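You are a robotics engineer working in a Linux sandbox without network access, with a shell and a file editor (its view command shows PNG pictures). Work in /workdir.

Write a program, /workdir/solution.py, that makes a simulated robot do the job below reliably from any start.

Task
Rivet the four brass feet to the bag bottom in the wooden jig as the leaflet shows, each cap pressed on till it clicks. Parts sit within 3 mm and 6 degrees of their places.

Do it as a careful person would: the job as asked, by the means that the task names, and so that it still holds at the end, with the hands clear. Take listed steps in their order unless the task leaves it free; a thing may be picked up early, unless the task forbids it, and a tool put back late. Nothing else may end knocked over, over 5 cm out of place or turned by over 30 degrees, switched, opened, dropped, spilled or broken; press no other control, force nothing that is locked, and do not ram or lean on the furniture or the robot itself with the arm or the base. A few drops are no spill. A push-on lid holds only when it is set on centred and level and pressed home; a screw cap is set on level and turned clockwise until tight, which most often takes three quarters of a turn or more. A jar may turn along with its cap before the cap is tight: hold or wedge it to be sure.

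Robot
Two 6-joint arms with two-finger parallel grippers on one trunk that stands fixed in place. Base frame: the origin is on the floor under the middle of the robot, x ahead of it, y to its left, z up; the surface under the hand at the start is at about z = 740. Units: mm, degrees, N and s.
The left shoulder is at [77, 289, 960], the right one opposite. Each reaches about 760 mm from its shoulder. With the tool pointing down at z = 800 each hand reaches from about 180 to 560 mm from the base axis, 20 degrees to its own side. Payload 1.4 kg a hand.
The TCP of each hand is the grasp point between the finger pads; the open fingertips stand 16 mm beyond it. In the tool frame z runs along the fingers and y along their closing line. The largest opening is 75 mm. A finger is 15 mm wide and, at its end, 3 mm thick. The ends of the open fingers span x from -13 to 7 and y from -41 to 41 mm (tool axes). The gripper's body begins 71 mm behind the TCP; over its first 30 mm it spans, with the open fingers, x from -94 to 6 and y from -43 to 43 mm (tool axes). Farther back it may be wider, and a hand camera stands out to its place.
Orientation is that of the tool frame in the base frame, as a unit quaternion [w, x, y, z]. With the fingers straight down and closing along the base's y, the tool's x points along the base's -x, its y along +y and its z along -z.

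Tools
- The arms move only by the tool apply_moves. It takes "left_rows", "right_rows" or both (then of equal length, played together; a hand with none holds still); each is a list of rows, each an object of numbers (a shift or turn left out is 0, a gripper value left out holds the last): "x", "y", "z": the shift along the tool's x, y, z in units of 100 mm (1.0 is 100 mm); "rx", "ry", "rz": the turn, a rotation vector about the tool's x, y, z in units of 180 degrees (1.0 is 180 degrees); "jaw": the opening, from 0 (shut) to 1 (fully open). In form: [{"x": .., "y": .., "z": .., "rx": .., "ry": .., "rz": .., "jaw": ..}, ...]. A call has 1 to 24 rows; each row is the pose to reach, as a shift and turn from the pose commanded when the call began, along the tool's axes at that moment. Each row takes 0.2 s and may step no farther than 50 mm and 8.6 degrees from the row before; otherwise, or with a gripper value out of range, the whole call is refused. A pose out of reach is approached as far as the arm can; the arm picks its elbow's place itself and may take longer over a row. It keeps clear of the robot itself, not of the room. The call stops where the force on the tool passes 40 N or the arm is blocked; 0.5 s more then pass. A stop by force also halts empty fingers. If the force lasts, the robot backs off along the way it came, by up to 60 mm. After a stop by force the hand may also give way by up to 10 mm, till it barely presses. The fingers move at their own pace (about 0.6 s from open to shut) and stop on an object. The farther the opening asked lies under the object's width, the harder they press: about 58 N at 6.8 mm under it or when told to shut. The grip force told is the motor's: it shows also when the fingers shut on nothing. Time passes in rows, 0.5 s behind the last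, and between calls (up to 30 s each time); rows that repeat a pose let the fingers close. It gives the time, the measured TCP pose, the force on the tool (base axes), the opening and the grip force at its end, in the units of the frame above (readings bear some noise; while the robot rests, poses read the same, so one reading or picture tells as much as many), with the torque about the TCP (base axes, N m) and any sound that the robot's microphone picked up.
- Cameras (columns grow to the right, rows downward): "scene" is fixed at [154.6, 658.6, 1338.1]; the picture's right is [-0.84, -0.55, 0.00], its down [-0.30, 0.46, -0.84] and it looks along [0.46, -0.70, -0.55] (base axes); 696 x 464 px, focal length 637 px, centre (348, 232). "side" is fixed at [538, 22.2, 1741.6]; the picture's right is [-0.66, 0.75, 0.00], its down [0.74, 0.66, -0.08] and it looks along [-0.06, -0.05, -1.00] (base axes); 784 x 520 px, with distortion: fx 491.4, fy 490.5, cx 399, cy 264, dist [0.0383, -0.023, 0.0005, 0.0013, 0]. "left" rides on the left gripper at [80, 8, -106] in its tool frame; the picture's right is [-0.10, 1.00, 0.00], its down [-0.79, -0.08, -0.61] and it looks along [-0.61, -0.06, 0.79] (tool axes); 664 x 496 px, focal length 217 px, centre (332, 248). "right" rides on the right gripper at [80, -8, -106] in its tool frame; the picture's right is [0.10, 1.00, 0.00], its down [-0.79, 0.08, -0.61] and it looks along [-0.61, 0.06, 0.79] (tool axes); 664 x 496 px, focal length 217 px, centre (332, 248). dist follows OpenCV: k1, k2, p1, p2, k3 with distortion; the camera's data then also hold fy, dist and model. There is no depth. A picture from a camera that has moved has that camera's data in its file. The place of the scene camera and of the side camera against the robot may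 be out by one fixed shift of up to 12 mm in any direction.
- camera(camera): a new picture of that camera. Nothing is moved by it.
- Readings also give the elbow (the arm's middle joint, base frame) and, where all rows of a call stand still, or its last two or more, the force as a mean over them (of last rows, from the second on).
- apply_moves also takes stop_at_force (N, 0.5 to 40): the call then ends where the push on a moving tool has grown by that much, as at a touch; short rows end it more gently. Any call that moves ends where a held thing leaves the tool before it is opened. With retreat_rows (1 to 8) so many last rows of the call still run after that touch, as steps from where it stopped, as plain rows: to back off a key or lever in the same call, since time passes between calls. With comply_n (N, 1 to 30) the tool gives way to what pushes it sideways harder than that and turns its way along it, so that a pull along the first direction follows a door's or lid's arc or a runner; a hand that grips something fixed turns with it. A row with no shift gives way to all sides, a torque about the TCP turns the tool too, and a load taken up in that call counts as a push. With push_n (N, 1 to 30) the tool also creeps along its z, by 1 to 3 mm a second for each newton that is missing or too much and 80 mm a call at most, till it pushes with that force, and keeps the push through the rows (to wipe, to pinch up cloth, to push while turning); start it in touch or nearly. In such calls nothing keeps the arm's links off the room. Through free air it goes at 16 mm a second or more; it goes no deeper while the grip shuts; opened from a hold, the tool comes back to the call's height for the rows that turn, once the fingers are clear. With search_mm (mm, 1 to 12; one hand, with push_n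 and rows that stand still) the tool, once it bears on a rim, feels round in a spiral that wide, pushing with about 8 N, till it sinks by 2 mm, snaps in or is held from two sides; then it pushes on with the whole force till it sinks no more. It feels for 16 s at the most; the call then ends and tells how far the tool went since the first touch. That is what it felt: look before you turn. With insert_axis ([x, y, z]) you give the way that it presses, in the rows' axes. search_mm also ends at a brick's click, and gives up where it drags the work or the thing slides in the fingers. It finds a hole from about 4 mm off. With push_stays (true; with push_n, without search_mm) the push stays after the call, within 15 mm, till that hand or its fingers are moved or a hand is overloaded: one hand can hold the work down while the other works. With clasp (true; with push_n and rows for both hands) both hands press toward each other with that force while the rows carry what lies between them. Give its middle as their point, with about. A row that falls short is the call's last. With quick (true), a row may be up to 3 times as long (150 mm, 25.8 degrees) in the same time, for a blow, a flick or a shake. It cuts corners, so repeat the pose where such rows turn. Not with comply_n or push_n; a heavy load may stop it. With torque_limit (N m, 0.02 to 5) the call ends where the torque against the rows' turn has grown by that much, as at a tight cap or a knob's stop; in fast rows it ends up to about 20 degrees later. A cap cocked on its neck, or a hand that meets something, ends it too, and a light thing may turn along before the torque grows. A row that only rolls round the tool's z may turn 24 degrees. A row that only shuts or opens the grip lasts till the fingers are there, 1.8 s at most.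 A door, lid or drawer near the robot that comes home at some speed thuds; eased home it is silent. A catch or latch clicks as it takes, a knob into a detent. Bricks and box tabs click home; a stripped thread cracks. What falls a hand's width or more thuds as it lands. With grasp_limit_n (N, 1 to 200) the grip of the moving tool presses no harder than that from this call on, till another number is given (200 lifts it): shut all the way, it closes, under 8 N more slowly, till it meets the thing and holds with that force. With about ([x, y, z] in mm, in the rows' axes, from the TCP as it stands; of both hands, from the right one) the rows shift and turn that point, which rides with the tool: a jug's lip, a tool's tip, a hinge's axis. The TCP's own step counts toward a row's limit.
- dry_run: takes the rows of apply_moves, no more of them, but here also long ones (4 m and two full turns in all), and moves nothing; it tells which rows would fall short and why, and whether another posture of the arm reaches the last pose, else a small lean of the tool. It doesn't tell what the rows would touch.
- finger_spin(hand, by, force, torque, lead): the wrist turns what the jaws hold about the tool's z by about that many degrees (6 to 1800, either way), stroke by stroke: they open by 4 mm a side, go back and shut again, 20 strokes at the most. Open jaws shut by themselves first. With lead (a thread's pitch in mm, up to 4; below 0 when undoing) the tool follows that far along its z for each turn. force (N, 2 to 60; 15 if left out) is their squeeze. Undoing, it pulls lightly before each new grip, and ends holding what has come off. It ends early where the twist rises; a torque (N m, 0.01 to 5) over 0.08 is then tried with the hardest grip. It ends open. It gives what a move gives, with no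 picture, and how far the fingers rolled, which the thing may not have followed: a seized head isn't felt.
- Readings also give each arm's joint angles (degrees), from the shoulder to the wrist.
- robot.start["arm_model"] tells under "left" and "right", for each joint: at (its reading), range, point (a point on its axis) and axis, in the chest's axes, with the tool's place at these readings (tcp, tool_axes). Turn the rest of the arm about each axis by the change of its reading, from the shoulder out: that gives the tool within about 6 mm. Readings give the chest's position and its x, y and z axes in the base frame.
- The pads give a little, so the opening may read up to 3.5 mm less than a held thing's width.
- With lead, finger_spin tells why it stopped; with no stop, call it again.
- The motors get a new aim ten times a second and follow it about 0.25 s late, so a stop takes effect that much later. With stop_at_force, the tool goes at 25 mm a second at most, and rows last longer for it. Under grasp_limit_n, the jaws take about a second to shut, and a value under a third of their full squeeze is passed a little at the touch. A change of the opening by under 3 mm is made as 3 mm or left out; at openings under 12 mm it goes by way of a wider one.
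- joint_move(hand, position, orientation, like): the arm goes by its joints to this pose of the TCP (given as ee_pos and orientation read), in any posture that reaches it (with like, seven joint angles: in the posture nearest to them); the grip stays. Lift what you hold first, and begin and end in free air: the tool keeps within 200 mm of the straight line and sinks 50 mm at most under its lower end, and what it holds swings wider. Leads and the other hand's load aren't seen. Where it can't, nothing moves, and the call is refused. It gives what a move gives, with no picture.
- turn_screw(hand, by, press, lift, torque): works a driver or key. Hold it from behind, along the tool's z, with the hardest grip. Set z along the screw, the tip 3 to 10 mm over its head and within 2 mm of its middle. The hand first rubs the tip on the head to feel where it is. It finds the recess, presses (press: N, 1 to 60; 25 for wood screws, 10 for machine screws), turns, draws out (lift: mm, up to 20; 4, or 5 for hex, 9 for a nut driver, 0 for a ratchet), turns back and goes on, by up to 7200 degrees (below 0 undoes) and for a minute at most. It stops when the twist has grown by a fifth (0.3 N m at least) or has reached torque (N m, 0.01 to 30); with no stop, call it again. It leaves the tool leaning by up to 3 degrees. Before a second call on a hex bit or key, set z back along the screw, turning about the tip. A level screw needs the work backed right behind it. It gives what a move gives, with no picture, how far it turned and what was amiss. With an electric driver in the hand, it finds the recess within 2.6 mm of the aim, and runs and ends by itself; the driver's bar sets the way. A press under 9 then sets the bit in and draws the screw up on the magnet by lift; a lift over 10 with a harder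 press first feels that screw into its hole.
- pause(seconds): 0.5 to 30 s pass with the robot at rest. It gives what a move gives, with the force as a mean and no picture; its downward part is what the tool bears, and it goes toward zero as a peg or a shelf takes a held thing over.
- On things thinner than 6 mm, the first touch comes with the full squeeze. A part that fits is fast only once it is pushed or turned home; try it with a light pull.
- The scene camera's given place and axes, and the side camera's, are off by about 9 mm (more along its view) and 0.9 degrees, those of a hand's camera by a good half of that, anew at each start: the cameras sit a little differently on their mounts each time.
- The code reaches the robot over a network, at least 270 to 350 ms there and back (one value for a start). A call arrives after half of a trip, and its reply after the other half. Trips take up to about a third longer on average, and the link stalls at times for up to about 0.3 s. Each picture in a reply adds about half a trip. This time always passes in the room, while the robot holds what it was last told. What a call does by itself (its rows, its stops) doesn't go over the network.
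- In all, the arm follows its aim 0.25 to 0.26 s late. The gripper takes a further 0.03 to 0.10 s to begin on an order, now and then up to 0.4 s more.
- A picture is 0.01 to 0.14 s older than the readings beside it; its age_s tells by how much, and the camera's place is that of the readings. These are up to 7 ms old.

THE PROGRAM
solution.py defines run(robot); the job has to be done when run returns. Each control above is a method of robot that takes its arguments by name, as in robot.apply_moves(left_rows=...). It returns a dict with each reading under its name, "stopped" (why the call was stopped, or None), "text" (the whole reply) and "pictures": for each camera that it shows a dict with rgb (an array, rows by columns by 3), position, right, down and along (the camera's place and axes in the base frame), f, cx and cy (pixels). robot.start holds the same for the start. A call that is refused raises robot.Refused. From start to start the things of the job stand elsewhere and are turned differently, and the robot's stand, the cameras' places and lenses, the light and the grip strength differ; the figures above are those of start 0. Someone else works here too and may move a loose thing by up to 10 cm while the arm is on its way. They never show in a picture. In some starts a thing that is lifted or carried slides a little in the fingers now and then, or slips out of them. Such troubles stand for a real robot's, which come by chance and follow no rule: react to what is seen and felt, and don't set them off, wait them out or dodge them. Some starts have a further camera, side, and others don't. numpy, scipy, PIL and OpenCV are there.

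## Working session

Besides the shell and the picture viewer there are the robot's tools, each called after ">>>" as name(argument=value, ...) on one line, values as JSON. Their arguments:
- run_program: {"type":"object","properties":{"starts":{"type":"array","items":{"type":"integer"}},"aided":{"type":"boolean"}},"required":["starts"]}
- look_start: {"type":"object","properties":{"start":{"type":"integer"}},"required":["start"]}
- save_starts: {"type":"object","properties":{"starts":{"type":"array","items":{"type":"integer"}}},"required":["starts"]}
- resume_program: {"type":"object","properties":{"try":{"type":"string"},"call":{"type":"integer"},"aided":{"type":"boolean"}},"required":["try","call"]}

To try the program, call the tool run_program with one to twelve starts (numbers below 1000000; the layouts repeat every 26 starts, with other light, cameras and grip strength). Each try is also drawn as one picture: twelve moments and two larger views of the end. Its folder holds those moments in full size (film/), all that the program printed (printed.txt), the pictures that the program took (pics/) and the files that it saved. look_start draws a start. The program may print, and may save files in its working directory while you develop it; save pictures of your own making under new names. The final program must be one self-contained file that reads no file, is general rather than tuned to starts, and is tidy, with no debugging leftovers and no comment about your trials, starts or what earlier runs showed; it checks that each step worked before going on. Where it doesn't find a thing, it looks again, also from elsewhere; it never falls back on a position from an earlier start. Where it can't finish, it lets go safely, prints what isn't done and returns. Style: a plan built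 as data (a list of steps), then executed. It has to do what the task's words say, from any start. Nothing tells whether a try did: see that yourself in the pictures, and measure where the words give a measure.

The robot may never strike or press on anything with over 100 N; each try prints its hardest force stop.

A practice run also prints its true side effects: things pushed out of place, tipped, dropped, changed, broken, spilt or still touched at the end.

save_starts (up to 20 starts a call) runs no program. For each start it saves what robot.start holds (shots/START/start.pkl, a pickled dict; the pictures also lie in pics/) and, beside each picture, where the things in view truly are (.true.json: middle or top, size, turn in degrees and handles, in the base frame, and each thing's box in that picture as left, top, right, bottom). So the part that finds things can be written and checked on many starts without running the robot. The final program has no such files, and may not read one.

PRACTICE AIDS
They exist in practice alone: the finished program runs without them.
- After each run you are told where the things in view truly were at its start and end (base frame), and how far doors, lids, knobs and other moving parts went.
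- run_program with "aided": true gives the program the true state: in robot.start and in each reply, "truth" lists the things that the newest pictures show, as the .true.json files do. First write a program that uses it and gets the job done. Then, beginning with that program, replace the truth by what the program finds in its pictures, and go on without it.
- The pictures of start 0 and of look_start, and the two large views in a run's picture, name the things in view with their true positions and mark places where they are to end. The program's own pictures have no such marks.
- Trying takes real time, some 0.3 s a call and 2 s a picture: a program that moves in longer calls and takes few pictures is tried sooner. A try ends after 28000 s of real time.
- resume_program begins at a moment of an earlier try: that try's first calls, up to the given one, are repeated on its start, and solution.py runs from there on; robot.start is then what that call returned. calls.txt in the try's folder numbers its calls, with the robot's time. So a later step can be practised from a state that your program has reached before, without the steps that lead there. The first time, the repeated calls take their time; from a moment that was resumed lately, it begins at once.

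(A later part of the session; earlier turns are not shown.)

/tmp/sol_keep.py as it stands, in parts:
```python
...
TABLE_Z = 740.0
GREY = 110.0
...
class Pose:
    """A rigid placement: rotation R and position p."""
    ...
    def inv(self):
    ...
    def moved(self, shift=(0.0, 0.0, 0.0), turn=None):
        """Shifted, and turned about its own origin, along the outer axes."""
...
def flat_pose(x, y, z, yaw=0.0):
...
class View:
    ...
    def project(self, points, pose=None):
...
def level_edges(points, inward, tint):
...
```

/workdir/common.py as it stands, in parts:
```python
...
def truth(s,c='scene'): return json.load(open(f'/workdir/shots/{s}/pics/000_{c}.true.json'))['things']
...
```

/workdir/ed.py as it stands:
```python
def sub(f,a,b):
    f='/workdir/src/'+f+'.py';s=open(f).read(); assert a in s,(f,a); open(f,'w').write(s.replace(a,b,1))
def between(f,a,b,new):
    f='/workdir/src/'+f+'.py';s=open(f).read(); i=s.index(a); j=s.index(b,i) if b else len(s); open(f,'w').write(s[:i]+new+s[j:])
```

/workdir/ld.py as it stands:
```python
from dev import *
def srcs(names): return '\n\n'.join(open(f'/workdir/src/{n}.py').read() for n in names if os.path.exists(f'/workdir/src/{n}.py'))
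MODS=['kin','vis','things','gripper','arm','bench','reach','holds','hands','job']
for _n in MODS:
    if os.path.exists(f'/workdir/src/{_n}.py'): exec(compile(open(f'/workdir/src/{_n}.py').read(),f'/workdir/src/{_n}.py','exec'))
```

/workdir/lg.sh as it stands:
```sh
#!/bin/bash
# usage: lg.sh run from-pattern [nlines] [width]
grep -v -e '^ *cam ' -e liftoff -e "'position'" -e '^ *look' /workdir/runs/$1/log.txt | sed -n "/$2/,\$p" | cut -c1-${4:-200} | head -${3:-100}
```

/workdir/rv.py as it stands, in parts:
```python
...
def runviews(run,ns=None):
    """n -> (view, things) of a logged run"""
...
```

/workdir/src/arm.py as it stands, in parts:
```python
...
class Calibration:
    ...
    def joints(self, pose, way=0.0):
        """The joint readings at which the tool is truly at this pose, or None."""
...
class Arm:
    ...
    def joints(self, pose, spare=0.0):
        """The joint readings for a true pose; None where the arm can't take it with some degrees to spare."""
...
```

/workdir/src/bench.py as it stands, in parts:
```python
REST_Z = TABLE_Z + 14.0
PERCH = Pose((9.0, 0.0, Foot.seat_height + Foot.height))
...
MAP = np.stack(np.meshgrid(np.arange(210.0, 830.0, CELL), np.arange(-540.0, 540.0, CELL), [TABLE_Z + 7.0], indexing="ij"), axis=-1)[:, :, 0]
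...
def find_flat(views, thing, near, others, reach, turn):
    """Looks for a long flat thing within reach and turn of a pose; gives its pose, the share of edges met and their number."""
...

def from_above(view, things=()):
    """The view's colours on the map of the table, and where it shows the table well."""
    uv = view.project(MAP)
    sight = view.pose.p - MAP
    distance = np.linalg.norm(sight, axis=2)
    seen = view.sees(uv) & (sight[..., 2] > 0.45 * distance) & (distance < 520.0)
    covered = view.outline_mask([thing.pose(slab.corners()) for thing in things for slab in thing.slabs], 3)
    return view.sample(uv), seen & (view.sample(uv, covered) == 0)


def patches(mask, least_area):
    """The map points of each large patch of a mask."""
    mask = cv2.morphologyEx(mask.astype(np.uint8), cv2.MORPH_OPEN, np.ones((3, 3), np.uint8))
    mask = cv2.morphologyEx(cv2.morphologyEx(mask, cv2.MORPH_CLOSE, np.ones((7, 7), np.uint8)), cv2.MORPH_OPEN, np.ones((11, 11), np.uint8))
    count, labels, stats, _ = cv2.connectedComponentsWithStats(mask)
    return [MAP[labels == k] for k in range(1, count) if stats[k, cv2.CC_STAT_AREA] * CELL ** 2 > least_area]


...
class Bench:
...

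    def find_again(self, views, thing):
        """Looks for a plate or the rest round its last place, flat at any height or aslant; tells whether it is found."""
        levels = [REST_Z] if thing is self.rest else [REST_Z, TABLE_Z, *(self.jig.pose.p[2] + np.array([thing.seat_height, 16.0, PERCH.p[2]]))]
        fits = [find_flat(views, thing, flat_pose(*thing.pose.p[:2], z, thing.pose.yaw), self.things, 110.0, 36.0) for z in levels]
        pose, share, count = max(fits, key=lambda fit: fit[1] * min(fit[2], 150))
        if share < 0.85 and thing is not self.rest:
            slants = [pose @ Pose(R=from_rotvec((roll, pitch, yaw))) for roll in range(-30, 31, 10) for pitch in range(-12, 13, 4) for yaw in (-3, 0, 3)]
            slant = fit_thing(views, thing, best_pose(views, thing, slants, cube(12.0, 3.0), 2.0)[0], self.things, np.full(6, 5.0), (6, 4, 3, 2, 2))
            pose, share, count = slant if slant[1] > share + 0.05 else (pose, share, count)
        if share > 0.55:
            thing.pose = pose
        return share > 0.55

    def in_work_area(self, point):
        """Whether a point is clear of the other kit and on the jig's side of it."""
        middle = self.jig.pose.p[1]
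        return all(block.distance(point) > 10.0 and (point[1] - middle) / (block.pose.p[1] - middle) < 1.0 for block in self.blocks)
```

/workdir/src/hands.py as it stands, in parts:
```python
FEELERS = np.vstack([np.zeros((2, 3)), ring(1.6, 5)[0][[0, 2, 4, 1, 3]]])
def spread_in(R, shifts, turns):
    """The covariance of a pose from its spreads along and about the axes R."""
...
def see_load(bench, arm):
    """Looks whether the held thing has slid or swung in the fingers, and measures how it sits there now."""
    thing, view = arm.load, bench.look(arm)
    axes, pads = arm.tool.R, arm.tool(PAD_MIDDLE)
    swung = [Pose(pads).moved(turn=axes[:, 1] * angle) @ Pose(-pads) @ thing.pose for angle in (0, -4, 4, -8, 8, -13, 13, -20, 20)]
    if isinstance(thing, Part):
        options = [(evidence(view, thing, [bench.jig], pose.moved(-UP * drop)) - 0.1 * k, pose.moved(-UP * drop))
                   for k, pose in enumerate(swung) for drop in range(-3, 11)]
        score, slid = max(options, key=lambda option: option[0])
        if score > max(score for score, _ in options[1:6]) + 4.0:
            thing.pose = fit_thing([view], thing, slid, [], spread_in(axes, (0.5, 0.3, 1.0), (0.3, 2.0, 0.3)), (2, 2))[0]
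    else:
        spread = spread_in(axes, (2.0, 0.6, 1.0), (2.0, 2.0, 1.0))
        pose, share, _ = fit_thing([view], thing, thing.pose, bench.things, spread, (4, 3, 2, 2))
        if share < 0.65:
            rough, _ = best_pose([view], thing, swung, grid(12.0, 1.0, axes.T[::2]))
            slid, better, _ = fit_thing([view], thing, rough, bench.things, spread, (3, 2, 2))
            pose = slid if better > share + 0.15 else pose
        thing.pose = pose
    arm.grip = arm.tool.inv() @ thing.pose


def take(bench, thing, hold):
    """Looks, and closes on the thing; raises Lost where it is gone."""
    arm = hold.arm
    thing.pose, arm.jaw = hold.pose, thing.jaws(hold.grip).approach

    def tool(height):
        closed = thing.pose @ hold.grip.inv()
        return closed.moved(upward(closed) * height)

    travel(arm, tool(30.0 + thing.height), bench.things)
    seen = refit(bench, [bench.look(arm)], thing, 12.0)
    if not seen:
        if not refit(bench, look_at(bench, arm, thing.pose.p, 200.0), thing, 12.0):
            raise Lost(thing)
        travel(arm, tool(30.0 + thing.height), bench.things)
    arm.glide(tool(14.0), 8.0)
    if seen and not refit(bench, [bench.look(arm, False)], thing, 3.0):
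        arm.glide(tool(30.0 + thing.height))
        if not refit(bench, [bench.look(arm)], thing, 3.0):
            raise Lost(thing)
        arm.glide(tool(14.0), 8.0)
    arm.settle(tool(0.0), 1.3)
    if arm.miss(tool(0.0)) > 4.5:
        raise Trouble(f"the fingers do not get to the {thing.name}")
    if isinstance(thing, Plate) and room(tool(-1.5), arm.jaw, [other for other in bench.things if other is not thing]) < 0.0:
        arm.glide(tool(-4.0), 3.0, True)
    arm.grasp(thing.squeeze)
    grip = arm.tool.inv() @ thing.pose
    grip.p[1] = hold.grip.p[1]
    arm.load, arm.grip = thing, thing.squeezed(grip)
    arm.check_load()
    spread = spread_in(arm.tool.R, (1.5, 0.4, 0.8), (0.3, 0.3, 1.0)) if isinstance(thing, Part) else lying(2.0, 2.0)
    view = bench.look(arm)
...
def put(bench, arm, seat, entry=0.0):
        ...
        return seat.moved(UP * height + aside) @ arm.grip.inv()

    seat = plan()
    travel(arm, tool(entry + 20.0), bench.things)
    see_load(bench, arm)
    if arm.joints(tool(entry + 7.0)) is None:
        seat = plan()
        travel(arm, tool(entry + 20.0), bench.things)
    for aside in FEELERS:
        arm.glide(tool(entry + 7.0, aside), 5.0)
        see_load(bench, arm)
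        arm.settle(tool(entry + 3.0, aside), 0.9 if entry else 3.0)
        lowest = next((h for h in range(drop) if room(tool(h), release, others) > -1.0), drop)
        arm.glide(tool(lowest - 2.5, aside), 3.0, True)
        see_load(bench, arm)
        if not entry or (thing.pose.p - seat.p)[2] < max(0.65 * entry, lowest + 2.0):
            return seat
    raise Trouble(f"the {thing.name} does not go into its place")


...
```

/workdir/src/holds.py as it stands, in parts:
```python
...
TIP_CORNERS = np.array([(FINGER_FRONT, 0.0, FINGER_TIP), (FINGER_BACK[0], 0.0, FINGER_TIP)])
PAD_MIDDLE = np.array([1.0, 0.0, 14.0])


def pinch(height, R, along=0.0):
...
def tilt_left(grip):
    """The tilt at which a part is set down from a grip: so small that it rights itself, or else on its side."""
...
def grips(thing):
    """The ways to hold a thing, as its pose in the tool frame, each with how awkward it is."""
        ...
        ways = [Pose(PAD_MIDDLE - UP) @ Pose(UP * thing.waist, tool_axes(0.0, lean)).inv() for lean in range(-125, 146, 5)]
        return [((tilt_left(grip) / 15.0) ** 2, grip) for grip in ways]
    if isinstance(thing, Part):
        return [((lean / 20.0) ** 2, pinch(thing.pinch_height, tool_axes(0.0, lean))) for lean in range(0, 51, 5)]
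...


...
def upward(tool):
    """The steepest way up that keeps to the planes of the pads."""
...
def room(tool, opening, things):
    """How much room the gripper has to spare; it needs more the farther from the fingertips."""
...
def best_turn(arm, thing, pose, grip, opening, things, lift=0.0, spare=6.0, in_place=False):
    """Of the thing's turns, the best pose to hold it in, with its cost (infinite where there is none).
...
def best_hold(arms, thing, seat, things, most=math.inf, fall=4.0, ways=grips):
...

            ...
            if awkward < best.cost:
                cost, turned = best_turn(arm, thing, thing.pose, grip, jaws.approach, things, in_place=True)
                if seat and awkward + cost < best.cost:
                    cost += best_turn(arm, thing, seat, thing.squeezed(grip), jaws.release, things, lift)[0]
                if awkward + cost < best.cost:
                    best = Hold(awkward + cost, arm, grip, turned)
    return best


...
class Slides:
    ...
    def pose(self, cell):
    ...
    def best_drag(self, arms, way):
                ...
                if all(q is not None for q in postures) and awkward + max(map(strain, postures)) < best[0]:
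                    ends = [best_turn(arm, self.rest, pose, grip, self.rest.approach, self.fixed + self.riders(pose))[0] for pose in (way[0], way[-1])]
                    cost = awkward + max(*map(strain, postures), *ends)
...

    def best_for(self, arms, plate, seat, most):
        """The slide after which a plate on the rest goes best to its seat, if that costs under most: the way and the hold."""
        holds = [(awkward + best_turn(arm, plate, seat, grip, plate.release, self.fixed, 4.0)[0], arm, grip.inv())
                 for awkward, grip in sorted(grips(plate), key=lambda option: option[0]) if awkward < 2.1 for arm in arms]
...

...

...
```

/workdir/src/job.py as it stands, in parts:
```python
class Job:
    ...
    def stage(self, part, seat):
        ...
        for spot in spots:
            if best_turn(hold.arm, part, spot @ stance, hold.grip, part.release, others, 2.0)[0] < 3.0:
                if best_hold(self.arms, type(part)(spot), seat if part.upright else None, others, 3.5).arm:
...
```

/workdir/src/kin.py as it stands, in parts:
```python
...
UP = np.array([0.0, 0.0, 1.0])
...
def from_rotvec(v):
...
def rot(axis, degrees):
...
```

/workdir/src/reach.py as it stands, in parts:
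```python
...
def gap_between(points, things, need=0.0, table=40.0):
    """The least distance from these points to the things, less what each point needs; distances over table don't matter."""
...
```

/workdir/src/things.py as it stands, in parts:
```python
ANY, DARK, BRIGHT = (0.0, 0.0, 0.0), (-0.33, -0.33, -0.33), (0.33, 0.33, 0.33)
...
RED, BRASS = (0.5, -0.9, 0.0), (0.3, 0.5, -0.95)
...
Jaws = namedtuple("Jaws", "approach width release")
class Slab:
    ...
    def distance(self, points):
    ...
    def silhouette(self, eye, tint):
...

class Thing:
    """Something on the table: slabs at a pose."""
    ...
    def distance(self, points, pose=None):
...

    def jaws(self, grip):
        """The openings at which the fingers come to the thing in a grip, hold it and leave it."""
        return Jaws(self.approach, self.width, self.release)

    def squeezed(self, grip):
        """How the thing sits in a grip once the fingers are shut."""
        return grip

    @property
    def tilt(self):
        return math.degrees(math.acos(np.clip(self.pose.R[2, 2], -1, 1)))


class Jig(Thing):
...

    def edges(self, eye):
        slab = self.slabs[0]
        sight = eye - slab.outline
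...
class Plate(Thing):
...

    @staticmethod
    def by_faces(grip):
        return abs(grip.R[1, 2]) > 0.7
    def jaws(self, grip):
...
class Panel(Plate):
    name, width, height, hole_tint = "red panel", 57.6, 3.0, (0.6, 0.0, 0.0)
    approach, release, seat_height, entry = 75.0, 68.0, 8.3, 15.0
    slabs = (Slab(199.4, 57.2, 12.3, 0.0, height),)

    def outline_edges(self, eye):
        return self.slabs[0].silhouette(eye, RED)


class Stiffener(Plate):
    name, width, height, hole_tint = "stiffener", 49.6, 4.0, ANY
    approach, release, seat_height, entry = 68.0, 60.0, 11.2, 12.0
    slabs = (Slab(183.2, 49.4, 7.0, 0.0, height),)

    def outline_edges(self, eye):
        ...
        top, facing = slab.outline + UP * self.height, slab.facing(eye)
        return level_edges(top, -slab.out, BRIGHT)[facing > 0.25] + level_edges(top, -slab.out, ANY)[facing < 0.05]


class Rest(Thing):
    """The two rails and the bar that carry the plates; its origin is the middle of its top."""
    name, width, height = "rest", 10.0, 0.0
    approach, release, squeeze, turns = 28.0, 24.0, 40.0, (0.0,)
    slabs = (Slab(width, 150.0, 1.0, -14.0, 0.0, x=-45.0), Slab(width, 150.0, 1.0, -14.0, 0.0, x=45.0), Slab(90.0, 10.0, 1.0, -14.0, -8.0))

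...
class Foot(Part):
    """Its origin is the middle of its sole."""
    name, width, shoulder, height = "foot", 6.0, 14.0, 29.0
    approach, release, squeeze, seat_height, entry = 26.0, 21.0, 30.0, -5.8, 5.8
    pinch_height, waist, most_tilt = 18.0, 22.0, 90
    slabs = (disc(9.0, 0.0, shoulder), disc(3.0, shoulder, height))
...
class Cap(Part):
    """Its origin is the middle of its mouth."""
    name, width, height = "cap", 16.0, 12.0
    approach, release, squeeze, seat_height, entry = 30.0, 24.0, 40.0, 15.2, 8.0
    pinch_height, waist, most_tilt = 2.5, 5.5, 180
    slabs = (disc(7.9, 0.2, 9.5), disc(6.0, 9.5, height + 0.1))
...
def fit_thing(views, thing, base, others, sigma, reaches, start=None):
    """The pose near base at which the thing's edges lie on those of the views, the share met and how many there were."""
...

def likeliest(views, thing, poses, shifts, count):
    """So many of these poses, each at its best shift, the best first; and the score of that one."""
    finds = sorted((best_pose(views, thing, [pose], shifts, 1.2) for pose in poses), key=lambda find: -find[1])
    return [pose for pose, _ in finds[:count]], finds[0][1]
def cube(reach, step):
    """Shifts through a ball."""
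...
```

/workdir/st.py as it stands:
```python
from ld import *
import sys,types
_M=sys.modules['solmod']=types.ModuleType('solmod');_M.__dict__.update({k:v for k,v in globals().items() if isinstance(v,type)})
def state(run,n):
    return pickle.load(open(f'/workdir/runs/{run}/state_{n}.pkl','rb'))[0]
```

```bash
cd /workdir; ls runs/029_start5 runs/029_start6 runs/029_start8 | grep state | tr '\n' ' '; ./lg.sh 029_start5 'RECOVER #129' 60 170 | grep -v -e '^ *fit' -e TRUTH
```

```text
state_0.pkl state_116.pkl state_134.pkl state_176.pkl state_187.pkl state_189.pkl state_191.pkl state_193.pkl state_3.pkl state_36.pkl state_61.pkl state_0.pkl state_110.pkl state_136.pkl state_154.pkl state_184.pkl state_203.pkl state_214.pkl state_216.pkl state_218.pkl state_220.pkl state_222.pkl state_3.pkl state_36.pkl state_53.pkl state_0.pkl state_132.pkl state_159.pkl state_181.pkl state_205.pkl state_237.pkl state_259.pkl state_3.pkl state_312.pkl state_36.pkl state_391.pkl state_411.pkl state_414.pkl state_417.pkl state_420.pkl state_422.pkl state_53.pkl state_72.pkl  RECOVER #129 Lost('the foot is not where it was')
 stray (array([445.9, 217.4, 749. ]), array([ 1.  , -0.02, -0.  ]), 90)
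 TAKE left foot at [446. 217. 749.] cost 36.2 lean20 roll-0 yaw-1 grip [21.7  0.   5.5] q [14. 44. 98. 23. 94. 12.]
  glide #145 t312 F[ 0.  0. -0.] w25.9 g0 to [464.5 216.1 775.6] err [-0.8   0.56  0.82  0.03  0.06  0.  ]
  glide #147 t314 F[-1. -0.  0.] w25.9 g0 to [464.6 215.5 761.6] err [-1.51  0.41 -0.4   0.17  0.29 -0.06]
  glide #148 t315 F[-1.  1. -1.] w25.9 g0 to [464.6 215.5 761.6] err [ 0.75 -0.22  0.56  0.03 -0.27  0.04]
  CALL #149 t317 F[ 0. -1.  0.] w4.9 g25 {'grasp_limit_n': 30.0} [] [475.5, 196.8, 755.6]
 glide #151 t319 F[ 1.  0. -1.] w4.6 g32 to [465.5 215.5 784.7] err [ 0.22 -0.36 -1.05 -0.12  0.14 -0.16]
   load at [446.  216.  770.3] tilt 90.0 grip [23.03 -0.04  5.73]
 PUT foot at [360. -40. 749.]
    load at [358.1 -39.5 768.6] tilt 89.9 grip [23.03 -0.04  5.73]
  glide #155 t327 F[1. 0. 1.] w4.6 g32 to [373.9 -53.8 769.4] err [-0.17  0.35  0.38  0.18  0.02  0.02]
    load at [359.  -38.7 756.3] tilt 90.1 grip [23.03 -0.04  5.73]
  glide #157 t330 F[-0.  1.  2.] w4.6 g32 to [373.9 -53.8 759.9] err [-0.4   0.24  2.74  0.11  0.06 -0.1 ]
    load at [359.1 -38.8 749.2] tilt 90.1 grip [23.03 -0.04  5.73]
 stray (array([358.7, -39.4, 749. ]), array([ 0.75, -0.67, -0.  ]), 90)
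 TAKE right foot at [359. -39. 749.] cost 5.0 lean-20 roll-0 yaw-42 grip [21.7  0.  20.5] q [22. 56. 81. 54. 72. 59.]
  !! take Lost('the foot is not where it was')
 !! standing Lost('the foot is not where it was')
 RECOVER #173 Lost('the foot is not where it was')
 stray (array([ 407.6, -125.2,  749. ]), array([-0.51, -0.86, -0.  ]), 90)
 !! standing Trouble('neither hand can take the foot')
 RECOVER #184 Trouble('neither hand can take the foot')
 !! standing Trouble('neither hand can take the foot')
 RECOVER #187 Trouble('neither hand can take the foot')
 !! standing Trouble('neither hand can take the foot')
 RECOVER #189 Trouble('neither hand can take the foot')
 !! standing Trouble('neither hand can take the foot')
 RECOVER #191 Trouble('neither hand can take the foot')
== take the hands clear #193
```

```bash
cd /workdir; cat > t49.py <<'Q'
from st import *
import time,collections
for run,n,get in (('029_start5',187,lambda b:[f for f in b.feet if not f.upright][0]),('029_start6',216,lambda b:[f for f in b.feet if not f.upright][0]),('029_start8',411,lambda b:b.stiffener)):
  j=state(run,n);b=j.bench;p=get(b);print(run,p.pose.p.round(),p.pose.R[:,2].round(2),round(p.pose.yaw),'jig',b.jig.pose.p.round(),round(b.jig.pose.yaw),'rest',b.rest.pose.p.round(),round(b.rest.pose.yaw),'panel',b.panel.pose.p.round())
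  others=[t for t in b.things if t is not p]
  print(' gaps',[(t.name,round(t.distance(p.pose(p.hull)).min(),1)) for t in others if hasattr(t,'name') and t.distance(p.pose(p.hull)).min()<40])
  for arm in j.arms:
    out=[]
    for aw,g in grips(p):
      for turn in p.turns:
        tool=p.pose.moved(turn=p.pose.R[:,2]*turn)@g.inv()
        if tool.R[2,2]<-0.3 and arm.joints(tool,6) is not None:
          out.append((round(room(tool,p.approach,others),1),round(room(tool,p.approach,[]),1),round(aw,1),arm.joints(tool.moved(upward(tool)*(30+p.height))) is not None,tool.R[:,2].round(2).tolist()))
    print(' ',arm.hand,len(out),sorted(out)[::-1][:3])
Q
OMP_NUM_THREADS=1 python t49.py; python mo.py 029_start8 3 0.4 all $(ls runs/029_start8 | grep o_ | sed -e 's/o_//' -e 's/.jpg//' | tail -14 | head -6)
```

```text
029_start5 [ 408. -125.  749.] [-0.51 -0.86 -0.  ] 59 jig [451. -50. 756.] -90 rest [598.   9. 754.] -98 panel [554.  15. 754.]
 gaps [('jig', np.float64(-0.9))]
  left 98 [(np.float64(-0.1), np.float64(0.6), 36.0, True, [0.08, -0.35, -0.93]), (np.float64(-0.3), np.float64(0.2), 36.0, True, [0.04, -0.42, -0.91]), (np.float64(-0.5), np.float64(-0.1), 36.0, True, [-0.01, -0.48, -0.88])]
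  right 148 [(np.float64(-0.1), np.float64(-0.1), 36.0, True, [0.42, 0.24, -0.88]), (np.float64(-0.3), np.float64(2.9), np.float64(1.0), True, [0.39, 0.66, -0.64]), (np.float64(-0.3), np.float64(-0.3), 36.0, True, [0.45, 0.32, -0.84])]
029_start6 [548. 112. 750.] [ 0.94 -0.33 -0.05] 161 jig [449.  -7. 756.] -87 rest [596.  -4. 754.] -90 panel [551.  -4. 754.]
 gaps [('red panel', np.float64(4.1))]
  left 52 [(np.float64(-2.5), np.float64(-0.9), 36.0, True, [0.58, -0.39, -0.71]), (np.float64(-2.6), np.float64(-0.3), 36.0, True, [0.36, -0.36, -0.86]), (np.float64(-2.6), np.float64(-0.5), 36.0, True, [0.44, -0.38, -0.82])]
  right 52 [(np.float64(-3.6), np.float64(-3.6), 36.0, True, [0.58, 0.26, -0.77]), (np.float64(-3.7), np.float64(-3.7), 36.0, True, [0.51, 0.3, -0.8]), (np.float64(-3.8), np.float64(-2.5), 36.0, True, [0.29, 0.42, -0.86])]
029_start8 [465. -48. 754.] [0. 0. 1.] 86 jig [455. -64. 756.] -93 rest [ 550. -238.  754.] -119 panel [455. -64. 764.]
 gaps [('jig', np.float64(-1.8)), ('red panel', np.float64(6.3)), ('rest', np.float64(33.1)), ('foot', np.float64(8.6)), ('foot', np.float64(-6.2)), ('foot', np.float64(-6.2)), ('foot', np.float64(-6.2))]
  left 372 [(np.float64(-1.9), np.float64(8.1), 8.6, True, [-0.12, -0.57, -0.81]), (np.float64(-2.0), np.float64(11.3), 6.9, True, [-0.08, -0.57, -0.82]), (np.float64(-2.1), np.float64(3.6), 8.6, True, [-0.16, 0.01, -0.99])]
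  right 1348 [(np.float64(-1.9), np.float64(11.3), 6.1, True, [-0.05, 0.0, -1.0]), (np.float64(-1.9), np.float64(11.3), 6.1, True, [-0.05, 0.0, -1.0]), (np.float64(-1.9), np.float64(11.3), 4.4, True, [-0.05, 0.0, -1.0])]
```

View /workdir/v/m.png

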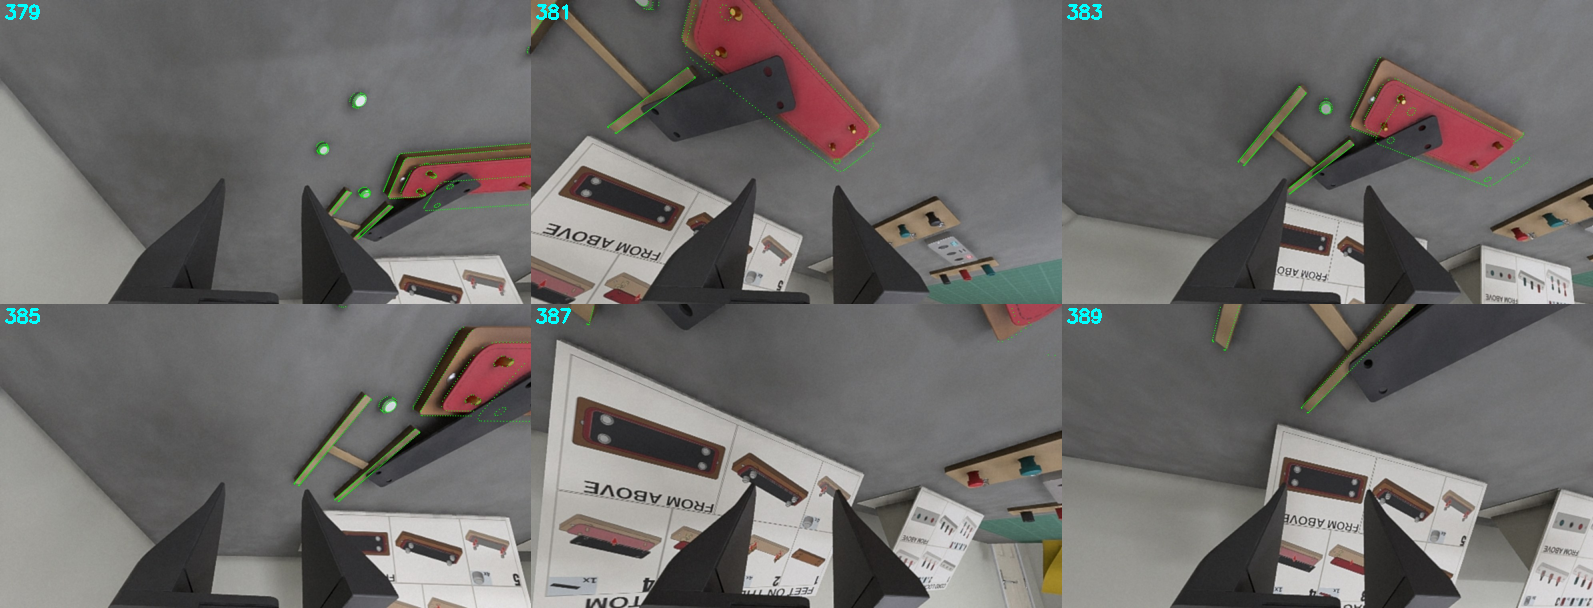

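```bash
cd /workdir; ./lg.sh 029_start5 'foot 1' 34 170 | grep -v -e TRUTH;  python mo.py 029_start5 3 0.55 380,300,940,720 44 46 48 50 53 56
```

```text
== stand foot 1 in its pocket #36
 standing [([441.0, 142.0, 740.0], 0), ([339.0, 147.0, 740.0], 0), ([366.0, 280.0, 740.0], 0), ([547.0, 226.0, 740.0], 0)]
 TAKE right foot at [339. 147. 740.] cost 2.1 lean15 roll-0 yaw60 grip [ 6.5  0.  34.6] q [56. 62. 56. 47. 88. -6.]
    fit foot [339.1 146.3 740. ] d[ 0.51 -0.39 -0.    0.   -0.    0.  ] share 0.85 n47
  glide #39 t90 F[1. 4. 0.] w26.2 g0 to [337.7 144.  789.1] err [-0.24 -0.66 -0.9   0.   -0.19 -0.17]
    fit foot [340.2 145.7 740. ] d[ 1.12 -0.63 -0.    0.   -0.    0.01] share 0.90 n50
  glide #41 t92 F[ 0. -0.  0.] w26.2 g0 to [338.8 143.4 775.1] err [-0.83  0.06  0.14 -0.24 -0.11  0.23]
  CALL #42 t94 F[-1. -2.  0.] w4.9 g20 {'grasp_limit_n': 30.0} [] [349.1, 125.5, 776.9]
    fit foot [339.8 147.6 740.7] d[ 0.7   1.27  0.61 -0.01  0.    0.01] share 0.81 n36
 glide #44 t96 F[ 1.  3. -1.] w4.6 g32 to [337.4 143.5 797.5] err [ 0.18  0.05 -1.65 -0.13  0.02  0.02]
   load at [339.1 147.  760.6] tilt 0.1 grip [ 4.29  0.02 34.9 ]
 PUT foot at [ 467.6 -125.4  750.2]
    load at [ 467.8 -126.5  774.8] tilt 0.4 grip [ 4.29  0.02 34.9 ]
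  glide #48 t103 F[ 2.  1. -0.] w4.6 g31 to [ 463.1 -126.5  797.9] err [-0.76 -0.47 -0.75 -0.08  0.   -0.1 ]
    load at [ 466.7 -126.7  762. ] tilt 0.2 grip [ 4.29  0.02 34.9 ]
  glide #50 t105 F[ 0. -0.  1.] w4.6 g31 to [ 463.1 -126.5  793.9] err [ 0.41 -0.43 -0.29 -0.01 -0.01  0.12]
  glide #51 t107 F[-1. -0.  4.] w4.6 g31 to [ 463.1 -126.5  782.6] err [ 0.2  -1.54  6.03  0.01 -0.01  0.05]
    load at [ 467.4 -126.7  753.9] tilt 0.0 grip [ 4.29  0.02 34.9 ]
 confirm
    fit foot [ 468.  -124.   750.7] d[ 0.36  1.42  0.49 -0.69  0.3  -0.  ] share 0.49 n55
    fit foot [ 467.6 -123.7  752.7] d[-0.07  1.68  2.51  0.15  0.13  0.  ] share 0.54 n56
  !! confirm Lost('the foot is not where it was')
 RECOVER #58 Lost('the foot is not where it was')
 stray (array([ 464. , -126.5,  754.6]), array([0.46, 0.35, 0.82]), 35)
 TAKE right foot at [ 464. -127.  755.] cost 0.8 lean5 roll-2 yaw34 grip [15.1  0.  29.9] q [ 23.  57.  65.  54.  91. -14.]
    fit foot [ 463.9 -126.7  754.6] d[-0.17 -0.21 -0.    0.   -0.   -0.19] share 0.90 n60
  glide #72 t161 F[1. 0. 0.] w25.7 g0 to [ 473.4 -118.2  799.6] err [ 0.45  0.43 -1.05 -0.16  0.1  -0.36]
    fit foot [ 464.4 -127.2  754.6] d[ 0.48 -0.48 -0.    0.   -0.    0.07] share 0.90 n62
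  glide #74 t164 F[-0.  0.  0.] w25.7 g0 to [ 474.1 -119.1  785.6] err [-0.02  0.57  0.23 -0.07 -0.23 -0.05]
  CALL #75 t165 F[3. 0. 0.] w4.6 g29 {'grasp_limit_n': 30.0} [] [484.9, -137.7, 786.5]
    fit foot [ 465.4 -126.1  754.6] d[ 1.53  1.06  0.43 -0.01  0.01  0.01] share 0.84 n43
 glide #77 t168 F[ 0. -0.  0.] w4.6 g29 to [ 474.6 -118.2  809.4] err [0.09 0.05 0.1  0.1  0.02 0.07]
   load at [ 465.3 -126.   776.8] tilt 35.3 grip [14.83  0.   31.64][ WARN:0@0.016] global loadsave.cpp:275 findDecoder imread_('/workdir/runs/029_start5/o_044.jpg'): can't open/read file: check file path/integrity
Traceback (most recent call last):
  File "/workdir/mo.py", line 10, in <module>
    if box!='all': b=list(map(int,box.split(',')));im=im[b[1]:b[3],b[0]:b[2]]
                                                      ~~^^^^^^^^^^^^^^^^^^^^^
TypeError: 'NoneType' object is not subscriptable
```

```bash
cd /workdir; cat > t50.py <<'Q'
import glob,re,sys,collections,numpy as np
res=collections.defaultdict(list)
for f in sorted(sum((glob.glob(f'runs/{p}_start*/log.txt') for p in sys.argv[1:]),[])):
    seat=None
    for l in open(f):
        s=l.strip()
        m=re.match(r'PUT (.*) at \[(.*)\]',s)
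        if m: name=m[1];seat=np.array(m[2].split(),float);loads=[];errs=[]
        m=re.match(r'load at \[(.*?)\]',s)
        if m and seat is not None: loads.append(np.array(m[1].split(),float)-seat)
        if s.startswith('TAKE'): seat=None
        if seat is not None and (s.startswith('CONFIRMED') or s.startswith('!! confirm')):
            res[name].append((round(loads[-1][2],1),len(loads),s.startswith('CONF'),f[5:-8])); seat=None
for k,v in res.items():
    print(k,' '.join(f"{a}{'' if n<=3 else '/%d'%((n-1)//2)}{'' if ok else '!'+f}" for a,n,ok,f in sorted(v)))
Q
python t50.py 02[2-9]
```

```text
foot -9.7 -9.6 -9.4 -9.3 -9.2 -9.1 -9.0 -9.0 -9.0 -8.9 -8.8 -8.8 -8.3 -7.5 -1.6 -1.3/2 -1.0 -0.9 -0.8 -0.8 -0.7 -0.6 -0.6 -0.4 -0.4 -0.3 -0.1 0.1 0.3 0.4 0.5 0.5 0.7 2.7 3.2 3.6 3.7!029_start5
red panel 0.4 1.0 1.3 1.3 1.4 1.9 2.0 3.1
stiffener 0.0 0.7 2.7 3.2 3.9 5.1
cap -0.3/3 0.3 0.5 0.5 0.6 0.7 0.7/2 0.8 0.9 1.0 1.0 1.0 1.2 1.2 1.3 1.4 1.4 1.5 1.7 1.9 2.1 2.2 2.2 2.2 2.3
```

```bash
cd /workdir; for f in runs/02[2-9]_start*/log.txt; do echo -n "$f: "; grep -B3 '^ *confirm' <(grep -v -e '^ *cam ' -e '^ *look' $f) | grep 'load at' | head -4 | sed -e 's/.*load at \[//' | awk '{printf "%s ", $3}'; echo; done; ./lg.sh 024_start14 'PUT foot' 14 170
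```

```text
runs/022_start4/log.txt: 741.1] 740.5] 753.8] 749.4] 
runs/022_start7/log.txt: 740.6] 748.6] 741.2] 752.9] 
runs/023_start4/log.txt: 772.6] 
runs/024_start12/log.txt: 741.3] 750.6] 741. 741.2] 
runs/024_start13/log.txt: 740.9] 750.3] 749.9] 742.7] 
runs/024_start14/log.txt: 741.9] 750.7] 741.4] 750.1] 
runs/024_start2/log.txt: 749.8] 750.7] 749.6] 741.2] 
runs/024_start25/log.txt: 740.8] 749.4] 749.5] 750.5] 
runs/025_start12/log.txt: 
runs/027_start12/log.txt: 
runs/028_start12/log.txt: 767.4] 
runs/029_start5/log.txt: 753.9] 749.6] 
runs/029_start6/log.txt: 741.4] 753.4] 749.2] 
runs/029_start8/log.txt: 749.3] 748.9] 749.8] 750.9] 
 PUT foot at [ 541.8 -104.2  750.2]
    load at [ 541.9 -105.7  775.6] tilt 0.3 grip [ 4.35 -0.04 34.98]
  glide #48 t104 F[-1. -0.  1.] w4.8 g32 to [ 540.2 -105.1  798.2] err [ 0.39  0.75  0.5   0.11 -0.12  0.11]
    load at [ 542.4 -104.   763.1] tilt 0.2 grip [ 4.35 -0.04 34.98]
  glide #50 t106 F[-0.  0.  1.] w4.8 g32 to [ 540.2 -105.1  794.2] err [ 0.42  0.   -0.09  0.22 -0.1  -0.  ]
  glide #51 t108 F[-0. -1.  1.] w4.8 g31 to [ 540.2 -105.1  782.9] err [0.07 0.5  2.15 0.17 0.   0.08]
    fit foot [ 535.7 -108.2  741.9] d[ -6.05  -4.01  -7.77 -11.13  16.79   0.05] share 0.25 n51
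    load at [ 535.7 -108.2  741.9] tilt 20.0 grip [12.86 -0.07 41.35]
 confirm
    fit foot [ 541.1 -104.7  750.4] d[-0.65 -0.55  0.19 -0.04  0.3   0.  ] share 0.86 n58
    fit foot [ 541.1 -104.7  750.4] d[-0.65 -0.55  0.19 -0.04  0.3   0.  ] share 0.86 n58
 CONFIRMED foot [-0.65 -0.55  0.19] tilt 0.3
== stand foot 2 in its pocket #58
 standing [([395.0, 151.0, 740.0], 0), ([445.0, -24.0, 740.0], 0), ([542.0, -104.0, 750.0], 0), ([429.0, 30.0, 740.0], 0)]
```

```bash
cd /workdir; python - <<'Q'
from ed import *
between('things','''    def jaws(self, grip):
        """The openings''','''    @property
    def tilt''','''    def jaws(self, grip):
        """The openings at which the fingers come to the thing in a grip, hold it and leave it."""
        return self.endwise if is_endwise(grip) else self.crosswise

    def squeezed(self, grip):
        """How the thing sits in a grip once the pads have squared it."""
        if not is_endwise(grip):
            return grip
        across = np.sign(grip.R[1, 2]) * np.array([0.0, 1.0, 0.0])
        turn = from_rotvec(np.degrees(np.cross(grip.R[:, 2], across)))
        return Pose(grip.p * (1.0, 0.0, 1.0) - across * self.height / 2, turn @ grip.R)

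''')
between('things','''    @staticmethod
    def by_faces''','''    def edges(self, eye):
        edges = self.outline_edges''','')
sub('things','''class Thing:''','''def is_endwise(grip):
    """Whether the fingers close along the held thing's own upright axis."""
    return abs(grip.R[1, 2]) > 0.7


class Thing:''')
sub('things','''    approach, release, seat_height, entry = 75.0, 68.0, 8.3, 15.0
''','''    crosswise, endwise, seat_height, entry = Jaws(75.0, width, 68.0), Jaws(17.0, height, 70.0), 8.3, 15.0
''')
sub('things','''    approach, release, seat_height, entry = 68.0, 60.0, 11.2, 12.0
''','''    crosswise, endwise, seat_height, entry = Jaws(68.0, width, 60.0), Jaws(18.0, height, 70.0), 11.2, 12.0
''')
sub('things','''    approach, release, squeeze, turns = 28.0, 24.0, 40.0, (0.0,)
''','''    crosswise, squeeze, turns = Jaws(28.0, width, 24.0), 40.0, (0.0,)
''')
sub('things','''    name, width, shoulder, height = "foot", 6.0, 14.0, 29.0
    approach, release, squeeze, seat_height, entry = 26.0, 21.0, 30.0, -5.8, 5.8
''','''    name, shoulder, height = "foot", 14.0, 29.0
    crosswise, endwise, squeeze, seat_height, entry = Jaws(26.0, 6.0, 21.0), Jaws(42.0, height, 38.0), 30.0, -5.8, 5.8
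''')
sub('things','''    name, width, height = "cap", 16.0, 12.0
    approach, release, squeeze, seat_height, entry = 30.0, 24.0, 40.0, 15.2, 8.0
''','''    name, height = "cap", 12.0
    crosswise, endwise, squeeze, seat_height, entry = Jaws(30.0, 16.0, 24.0), Jaws(25.0, height, 21.0), 40.0, 15.2, 8.0
''')
sub('things','''    def outline_edges(self, eye):
        return self.slabs[0].silhouette(eye, RED)
''','''    def outline_edges(self, eye):
        return self.slabs[0].silhouette(eye, RED)

    @staticmethod
    def has_colour(colours):
        return colours[..., 0] > 1.9 * colours[..., 1]
''')
sub('things','''        return level_edges(top, -slab.out, BRIGHT)[facing > 0.25] + level_edges(top, -slab.out, ANY)[facing < 0.05]
''','''        return level_edges(top, -slab.out, BRIGHT)[facing > 0.25] + level_edges(top, -slab.out, ANY)[facing < 0.05]

    @staticmethod
    def has_colour(colours):
        return (colours.max(axis=-1) < 0.78 * GREY) & (colours[..., 0] < 1.1 * colours[..., 2])
''')
sub('holds','''        return [((tilt_left(grip) / 15.0) ** 2, grip) for grip in ways]
''','''        ends = Pose(PAD_MIDDLE - 3.0 * UP, rot([1, 0, 0], 90.0)) @ Pose(-UP * thing.height / 2)
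        return [((tilt_left(grip) / 15.0) ** 2, grip) for grip in ways] + [(39.0, ends @ Pose(R=rot(UP, 0.0)))]
''')
sub('holds','''                cost, turned = best_turn(arm, thing, thing.pose, grip, jaws.approach, things, in_place=True)
''','''                cost, turned = best_turn(arm, thing, thing.pose, grip, jaws.approach, things, in_place=True)
                if turned is None and isinstance(thing, Part):
                    cost, turned = best_turn(arm, thing, thing.pose, grip, jaws.width + NARROW, things, 1.0, in_place=True)
                    cost += 3.0
''')
sub('holds','''PAD_MIDDLE = np.array([1.0, 0.0, 14.0])
''','''PAD_MIDDLE = np.array([1.0, 0.0, 14.0])
NARROW = 7.0
''')
sub('holds','''grip, self.rest.approach, self.fixed''','''grip, self.rest.crosswise.approach, self.fixed''')
sub('holds','''grip, plate.release, self.fixed''','''grip, plate.crosswise.release, self.fixed''')
sub('job','''hold.grip, part.release, others''','''hold.grip, part.jaws(hold.grip).release, others''')
sub('hands','''    arm = hold.arm
    thing.pose, arm.jaw = hold.pose, thing.jaws(hold.grip).approach

    def tool(height):
        closed = thing.pose @ hold.grip.inv()
        return closed.moved(upward(closed) * height)

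''','''    arm, jaws, thing.pose = hold.arm, thing.jaws(hold.grip), hold.pose
    others = [other for other in bench.things if other is not thing]

    def tool(height):
        closed = thing.pose @ hold.grip.inv()
        return closed.moved(upward(closed) * height)

    arm.jaw = jaws.approach if room(tool(0.0), jaws.approach, others) > 0.0 else jaws.width + NARROW
''')
sub('hands','''arm.jaw, [other for other in bench.things if other is not thing]) < 0.0''','''arm.jaw, others) < 0.0''')
sub('hands','''            thing.pose = fit_thing([view], thing, slid, [], spread_in(axes, (0.5, 0.3, 1.0), (0.3, 2.0, 0.3)), (2, 2))[0]
''','''            pose, share, _ = fit_thing([view], thing, slid, [], spread_in(axes, (0.5, 0.3, 1.0), (0.3, 2.0, 0.3)), (2, 2))
            thing.pose = pose if share > 0.55 else thing.pose
''')
sub('hands','''    for aside in FEELERS:
''','''    clicks = arm.clicks
    for misses, aside in enumerate(FEELERS):
''')
sub('hands','''        if not entry or (thing.pose.p - seat.p)[2] < max(0.65 * entry, lowest + 2.0):
''','''        if not entry or arm.clicks > clicks or (thing.pose.p - seat.p)[2] < max((0.4 + 0.05 * misses) * entry, lowest + 2.0):
''')
Q
python - <<'Q'
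import os;os.chdir('/workdir')
from ld import *
g=(Pose(PAD_MIDDLE - 3.0 * UP, rot([1, 0, 0], 90.0)) @ Pose(-UP * 14.5))
for t in (0,90,180,-90):
    gg=g@Pose(R=rot(UP,t)); tl=tilt_left(gg); T=Pose(R=rot([0,1,0],tl))@gg.inv(); print(t,tl,gg.R[2].round(2),T.R[:,2].round(2),gg.p)
Q
grep -n "slid\b" src/hands.py | head; grep -h 'fit foot\|fit cap' -A1 runs/02[2-9]*/log.txt | grep -B1 'load at' | grep fit | sed -e 's/.*fit//' | awk '{print}' | cut -c1-110 | sort -k1,1 | awk '{print $1,$(NF-1),$NF}' | tr '\n' ';'
```

```text
0 135.0 [0. 1. 0.] [ 0.  1. -0.] [ 1.  14.5 11. ]
90 90.0 [1. 0. 0.] [ 0.  0. -1.] [ 1.  14.5 11. ]
180 90.0 [ 0. -1.  0.] [ 0. -1. -0.] [ 1.  14.5 11. ]
-90 -90.0 [-1.  0.  0.] [-0.  0. -1.] [ 1.  14.5 11. ]
42:    """Looks whether the held thing has slid or swung in the fingers, and measures how it sits there now."""
49:        score, slid = max(options, key=lambda option: option[0])
51:            pose, share, _ = fit_thing([view], thing, slid, [], spread_in(axes, (0.5, 0.3, 1.0), (0.3, 2.0, 0.3)), (2, 2))
58:            slid, better, _ = fit_thing([view], thing, rough, bench.things, spread, (3, 2, 2))
59:            pose = slid if better > share + 0.15 else pose
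cap 0.77 n31;foot 0.29 n48;foot 0.35 n40;foot 0.33 n39;foot 0.29 n41;foot 0.38 n40;foot 0.25 n51;foot 0.27 n51;foot 0.36 n39;foot 0.36 n42;foot 0.35 n40;foot 0.39 n41;foot 0.29 n41;foot 0.35 n52;foot 0.26 n50;
```

```bash
cd /workdir; python - <<'Q'
from ed import *
sub('holds','''Pose(PAD_MIDDLE - 3.0 * UP, rot([1, 0, 0], 90.0)) @''','''Pose(PAD_MIDDLE - 3.0 * UP, rot([1, 0, 0], 90.0) @ rot(UP, 90.0)) @''')
sub('holds','''(39.0, ends @ Pose(R=rot(UP, 0.0)))''','''(39.0, ends)''')
sub('bench','''def from_above(view, things=()):
    """The view's colours on the map of the table, and where it shows the table well."""
    uv = view.project(MAP)
''','''def from_above(view, things=(), height=0.0):
    """The view's colours on the map of the table, or so far above it, and where it shows the map well."""
    uv = view.project(MAP + UP * height)
''')
sub('bench','''def patches(mask''','''def by_colour(views, plate):
    """Roughly where a plate lies, however it is turned: the place that has the most of its colour."""
    layers = [from_above(view, height=14.0) for view in views]
    share = sum(plate.has_colour(colours) * seen for colours, seen in layers) / (sum(seen for _, seen in layers) + 0.5)
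    finds = []
    for yaw in range(-180, 0, 4):
        gaps = plate.distance(MAP[:131, :131] - MAP[65, 65] + UP, flat_pose(0.0, 0.0, 0.0, yaw))
        scores = cv2.filter2D(share, -1, (gaps < 0.0) - 0.5 * ((gaps > 6.0) & (gaps < 20.0)), borderType=cv2.BORDER_CONSTANT)
        finds.append((scores.max(), flat_pose(*MAP.reshape(-1, 3)[scores.argmax()] + 14.0 * UP, yaw)))
    return max(finds, key=lambda find: find[0])[1]


def patches(mask''')
Q
cat > t51.py <<'Q'
from st import *
from rv import runviews
import time
for run,n,a,b_,name in (('029_start8',411,341,360,'stiffener'),('029_start8',411,341,392,'stiffener'),('029_start8',259,250,260,'panel'),('029_start8',237,224,238,'panel'),('024_start12',193,175,194,'panel'),('025_start12',215,203,216,'panel'),('025_start12',215,203,216,'stiffener')):
    j=state(run,n);b=j.bench;p=getattr(b,name)
    vs=[v for v in runviews(run) if a<=v.n<=b_]
    t0=time.time();r=by_colour(vs,p);print(run,name,[v.n for v in vs],r.p,round(r.yaw),'was',p.pose.p.round(),round(p.pose.yaw),round(time.time()-t0,1))
Q
cat rv.py; OMP_NUM_THREADS=1 python t51.py
```

```text
from replay import *
def runviews(run,ns=None):
    """n -> (view, things) of a logged run"""
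    V=pickle.load(open(f'runs/{run}/views.pkl','rb'));out={}
    import glob
    files=sorted(f for f in glob.glob(f'runs/{run}/pics/*.png') if not os.path.basename(f).startswith('000'))
    for d in V:
        if ns is not None and d['n'] not in ns: continue
        f=files[d['pic']-1];p=json.load(open(f[:-4]+'.json'));p['rgb']=cv2.imread(f)[...,::-1]
        v=View(p,Pose(d['p'],d['R']));v.hidden=np.unpackbits(d['hidden'])[:v.hidden.size].reshape(v.hidden.shape);v.balance();v.truth=d.get('truth');v.n=d['n']
        b=Bench()
        for n,pp,R in d['things']:
            if n=='Thing': continue
            t=globals()[n](Pose(pp,R))
            if n=='Foot': b.feet.append(t)
            elif n=='Cap': b.caps.append(t)
            else: setattr(b,n.lower(),t)
        out[d['n']]=(v,b)
    return outTraceback (most recent call last):
  File "/workdir/t51.py", line 6, in <module>
    vs=[v for v in runviews(run) if a<=v.n<=b_]
                                       ^^^
AttributeError: 'int' object has no attribute 'n'
```

```bash
cd /workdir; sed -i 's/vs=\[v for v in runviews(run) if a<=v.n<=b_\]/vs=[v for v,_ in runviews(run,range(a,b_+1)).values()]/' t51.py; OMP_NUM_THREADS=1 python t51.py
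```

```text
029_start8 stiffener [347, 349, 351, 353, 356, 358, 360] [ 522. -128.  761.] -40 was [465. -48. 754.] 86 0.7
029_start8 stiffener [347, 349, 351, 353, 356, 358, 360, 362, 364, 366, 368, 370, 372, 375, 377, 379, 381, 383, 385, 387, 389, 391] [ 524. -130.  761.] -40 was [465. -48. 754.] 86 1.1
029_start8 panel [257, 259] [514. -28. 761.] -68 was [515. -28. 766.] -71 0.5
029_start8 panel [231, 233, 235, 237] [536. -38. 761.] -92 was [541. -36. 754.] 89 0.6
024_start12 panel [177, 179, 187, 189, 191, 193] [ 582. -142.  761.] -92 was [ 570. -138.  762.] -92 0.6
025_start12 panel [209, 211, 213, 215] [ 604. -120.  761.] -148 was [ 580. -139.  754.] -91 0.6
025_start12 stiffener [209, 211, 213, 215] [434. 180. 761.] -108 was [ 714. -143.  754.] -94 0.6
```

```bash
cd /workdir; python - <<'Q'
from ed import *
between('bench','''    def find_again(''','''    def in_work_area''','''    def find_again(self, views, thing):
        """Looks for the rest round its last place, or for a plate anywhere, flat at any height or aslant; tells whether it is found."""
        def merit(fit):
            sunk = gap_between(fit[0](thing.hull), [self.jig, self.rest][:1 if thing is self.rest else 2]) < -4.0
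            return 0.0 if sunk else (fit[1] - 0.4) * fit[2]

        def level_fits(near, heights, reach, turn):
            return [find_flat(views, thing, flat_pose(*near.p[:2], z, near.yaw), self.things, reach, turn) for z in heights]

        fits = level_fits(thing.pose, [REST_Z] if thing is self.rest else [REST_Z, REST_Z + 18.0], 110.0, 36.0)
        if thing is not self.rest:
            heights = [TABLE_Z, REST_Z, *(self.jig.pose.p[2] + np.array([thing.seat_height, 16.0, PERCH.p[2]]))]
            for near in (max(fits, key=merit)[0], by_colour(views, thing)):
                fits.append(max(level_fits(near, heights, 27.0, 8.0), key=merit))
                if fits[-1][1] < 0.9:
                    fits.append(self.fit_aslant(views, thing, fits[-1][0]))
        pose, share, _ = best = max(fits, key=merit)
        if share > 0.6 and merit(best) > 30.0:
            thing.pose = pose
        return thing.pose is pose

    def fit_aslant(self, views, plate, near):
        slants = [near @ Pose(R=from_rotvec((roll, pitch, yaw))) for roll in range(-50, 51, 10) for pitch in range(-12, 13, 4) for yaw in (-3, 0, 3)]
        rough = likeliest(views, plate, slants, cube(15.0, 3.0), 3, 2.0)[0]
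        pose, share, count = max((fit_thing(views, plate, pose, self.things, np.full(6, 5.0), (6, 4, 3, 2, 2)) for pose in rough), key=lambda fit: fit[1])
        return pose, share - 0.03, count

''')
sub('things','''def likeliest(views, thing, poses, shifts, count):''','''def likeliest(views, thing, poses, shifts, count, blur=1.2):''')
sub('things','''[pose], shifts, 1.2) for pose in poses''','''[pose], shifts, blur) for pose in poses''')
Q
cat > t51.py <<'Q'
from st import *
from rv import runviews
import time,sys
cases=(('029_start8',411,341,353,'stiffener'),('029_start8',259,250,260,'panel'),('029_start8',237,224,238,'panel'),('024_start12',193,185,194,'panel'),('025_start12',215,203,216,'panel'),('025_start12',215,203,216,'stiffener'))
if len(sys.argv)>1: cases=[(sys.argv[1],*map(int,sys.argv[2:5]),sys.argv[5])]
for run,n,a,b_,name in cases:
    j=state(run,n);b=j.bench;p=getattr(b,name)
    V=runviews(run,range(a,b_+1));vs=[v for v,_ in V.values()];p.pose=getattr(list(V.values())[0][1],name).pose;was=p.pose
    t0=time.time();r=b.find_again(vs,p);tr=[(x['centre'],x['yaw'],x['tilt']) for x in vs[-1].truth if name in x['name'] and 'rest' not in x['name']] if isinstance(vs[-1].truth,list) else [(x['centre'],x['yaw'],x['tilt']) for x in vs[-1].truth['things'] if name in x['name'] and 'rest' not in x['name']]
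    print(run,name,len(vs),r,p.pose.p.round(),round(p.pose.yaw),round(p.tilt),'was',was.p.round(),round(was.yaw),'true',tr,'jig',b.jig.pose.p.round(),round(b.jig.pose.yaw),round(time.time()-t0,1))
Q
OMP_NUM_THREADS=1 python t51.py
```

```text
029_start8 stiffener 4 True [ 522. -130.  761.] -38 7 was [455. -64. 800.] 86 true [([531.0, -132.0, 764.0], -34.0, 7)] jig [455. -64. 756.] -93 40.2
029_start8 panel 2 True [515. -28. 767.] -71 26 was [505. -27. 826.] -57 true [([520.0, -30.0, 768.0], -68.0, 26)] jig [455. -64. 756.] -93 15.8
029_start8 panel 4 True [541. -36. 754.] 89 0 was [455. -63. 799.] 87 true [([545.0, -36.0, 755.0], -87.0, 0)] jig [455. -64. 756.] -93 14.8
024_start12 panel 4 True [ 570. -138.  762.] -92 33 was [ 543. -144.  801.] -88 true [([549.0, -118.0, 764.0], -94.0, 33)] jig [ 532. -142.  756.] -88 31.7
025_start12 panel 4 False [ 570. -138.  787.] -91 33 was [ 570. -138.  787.] -91 true [([559.0, -120.0, 756.0], -94.0, 29)] jig [ 532. -142.  756.] -88 30.0
025_start12 stiffener 4 False [ 714. -143.  754.] -94 0 was [ 714. -143.  754.] -94 true [([701.0, -128.0, 756.0], -95.0, 0)] jig [ 532. -142.  756.] -88 40.1
```

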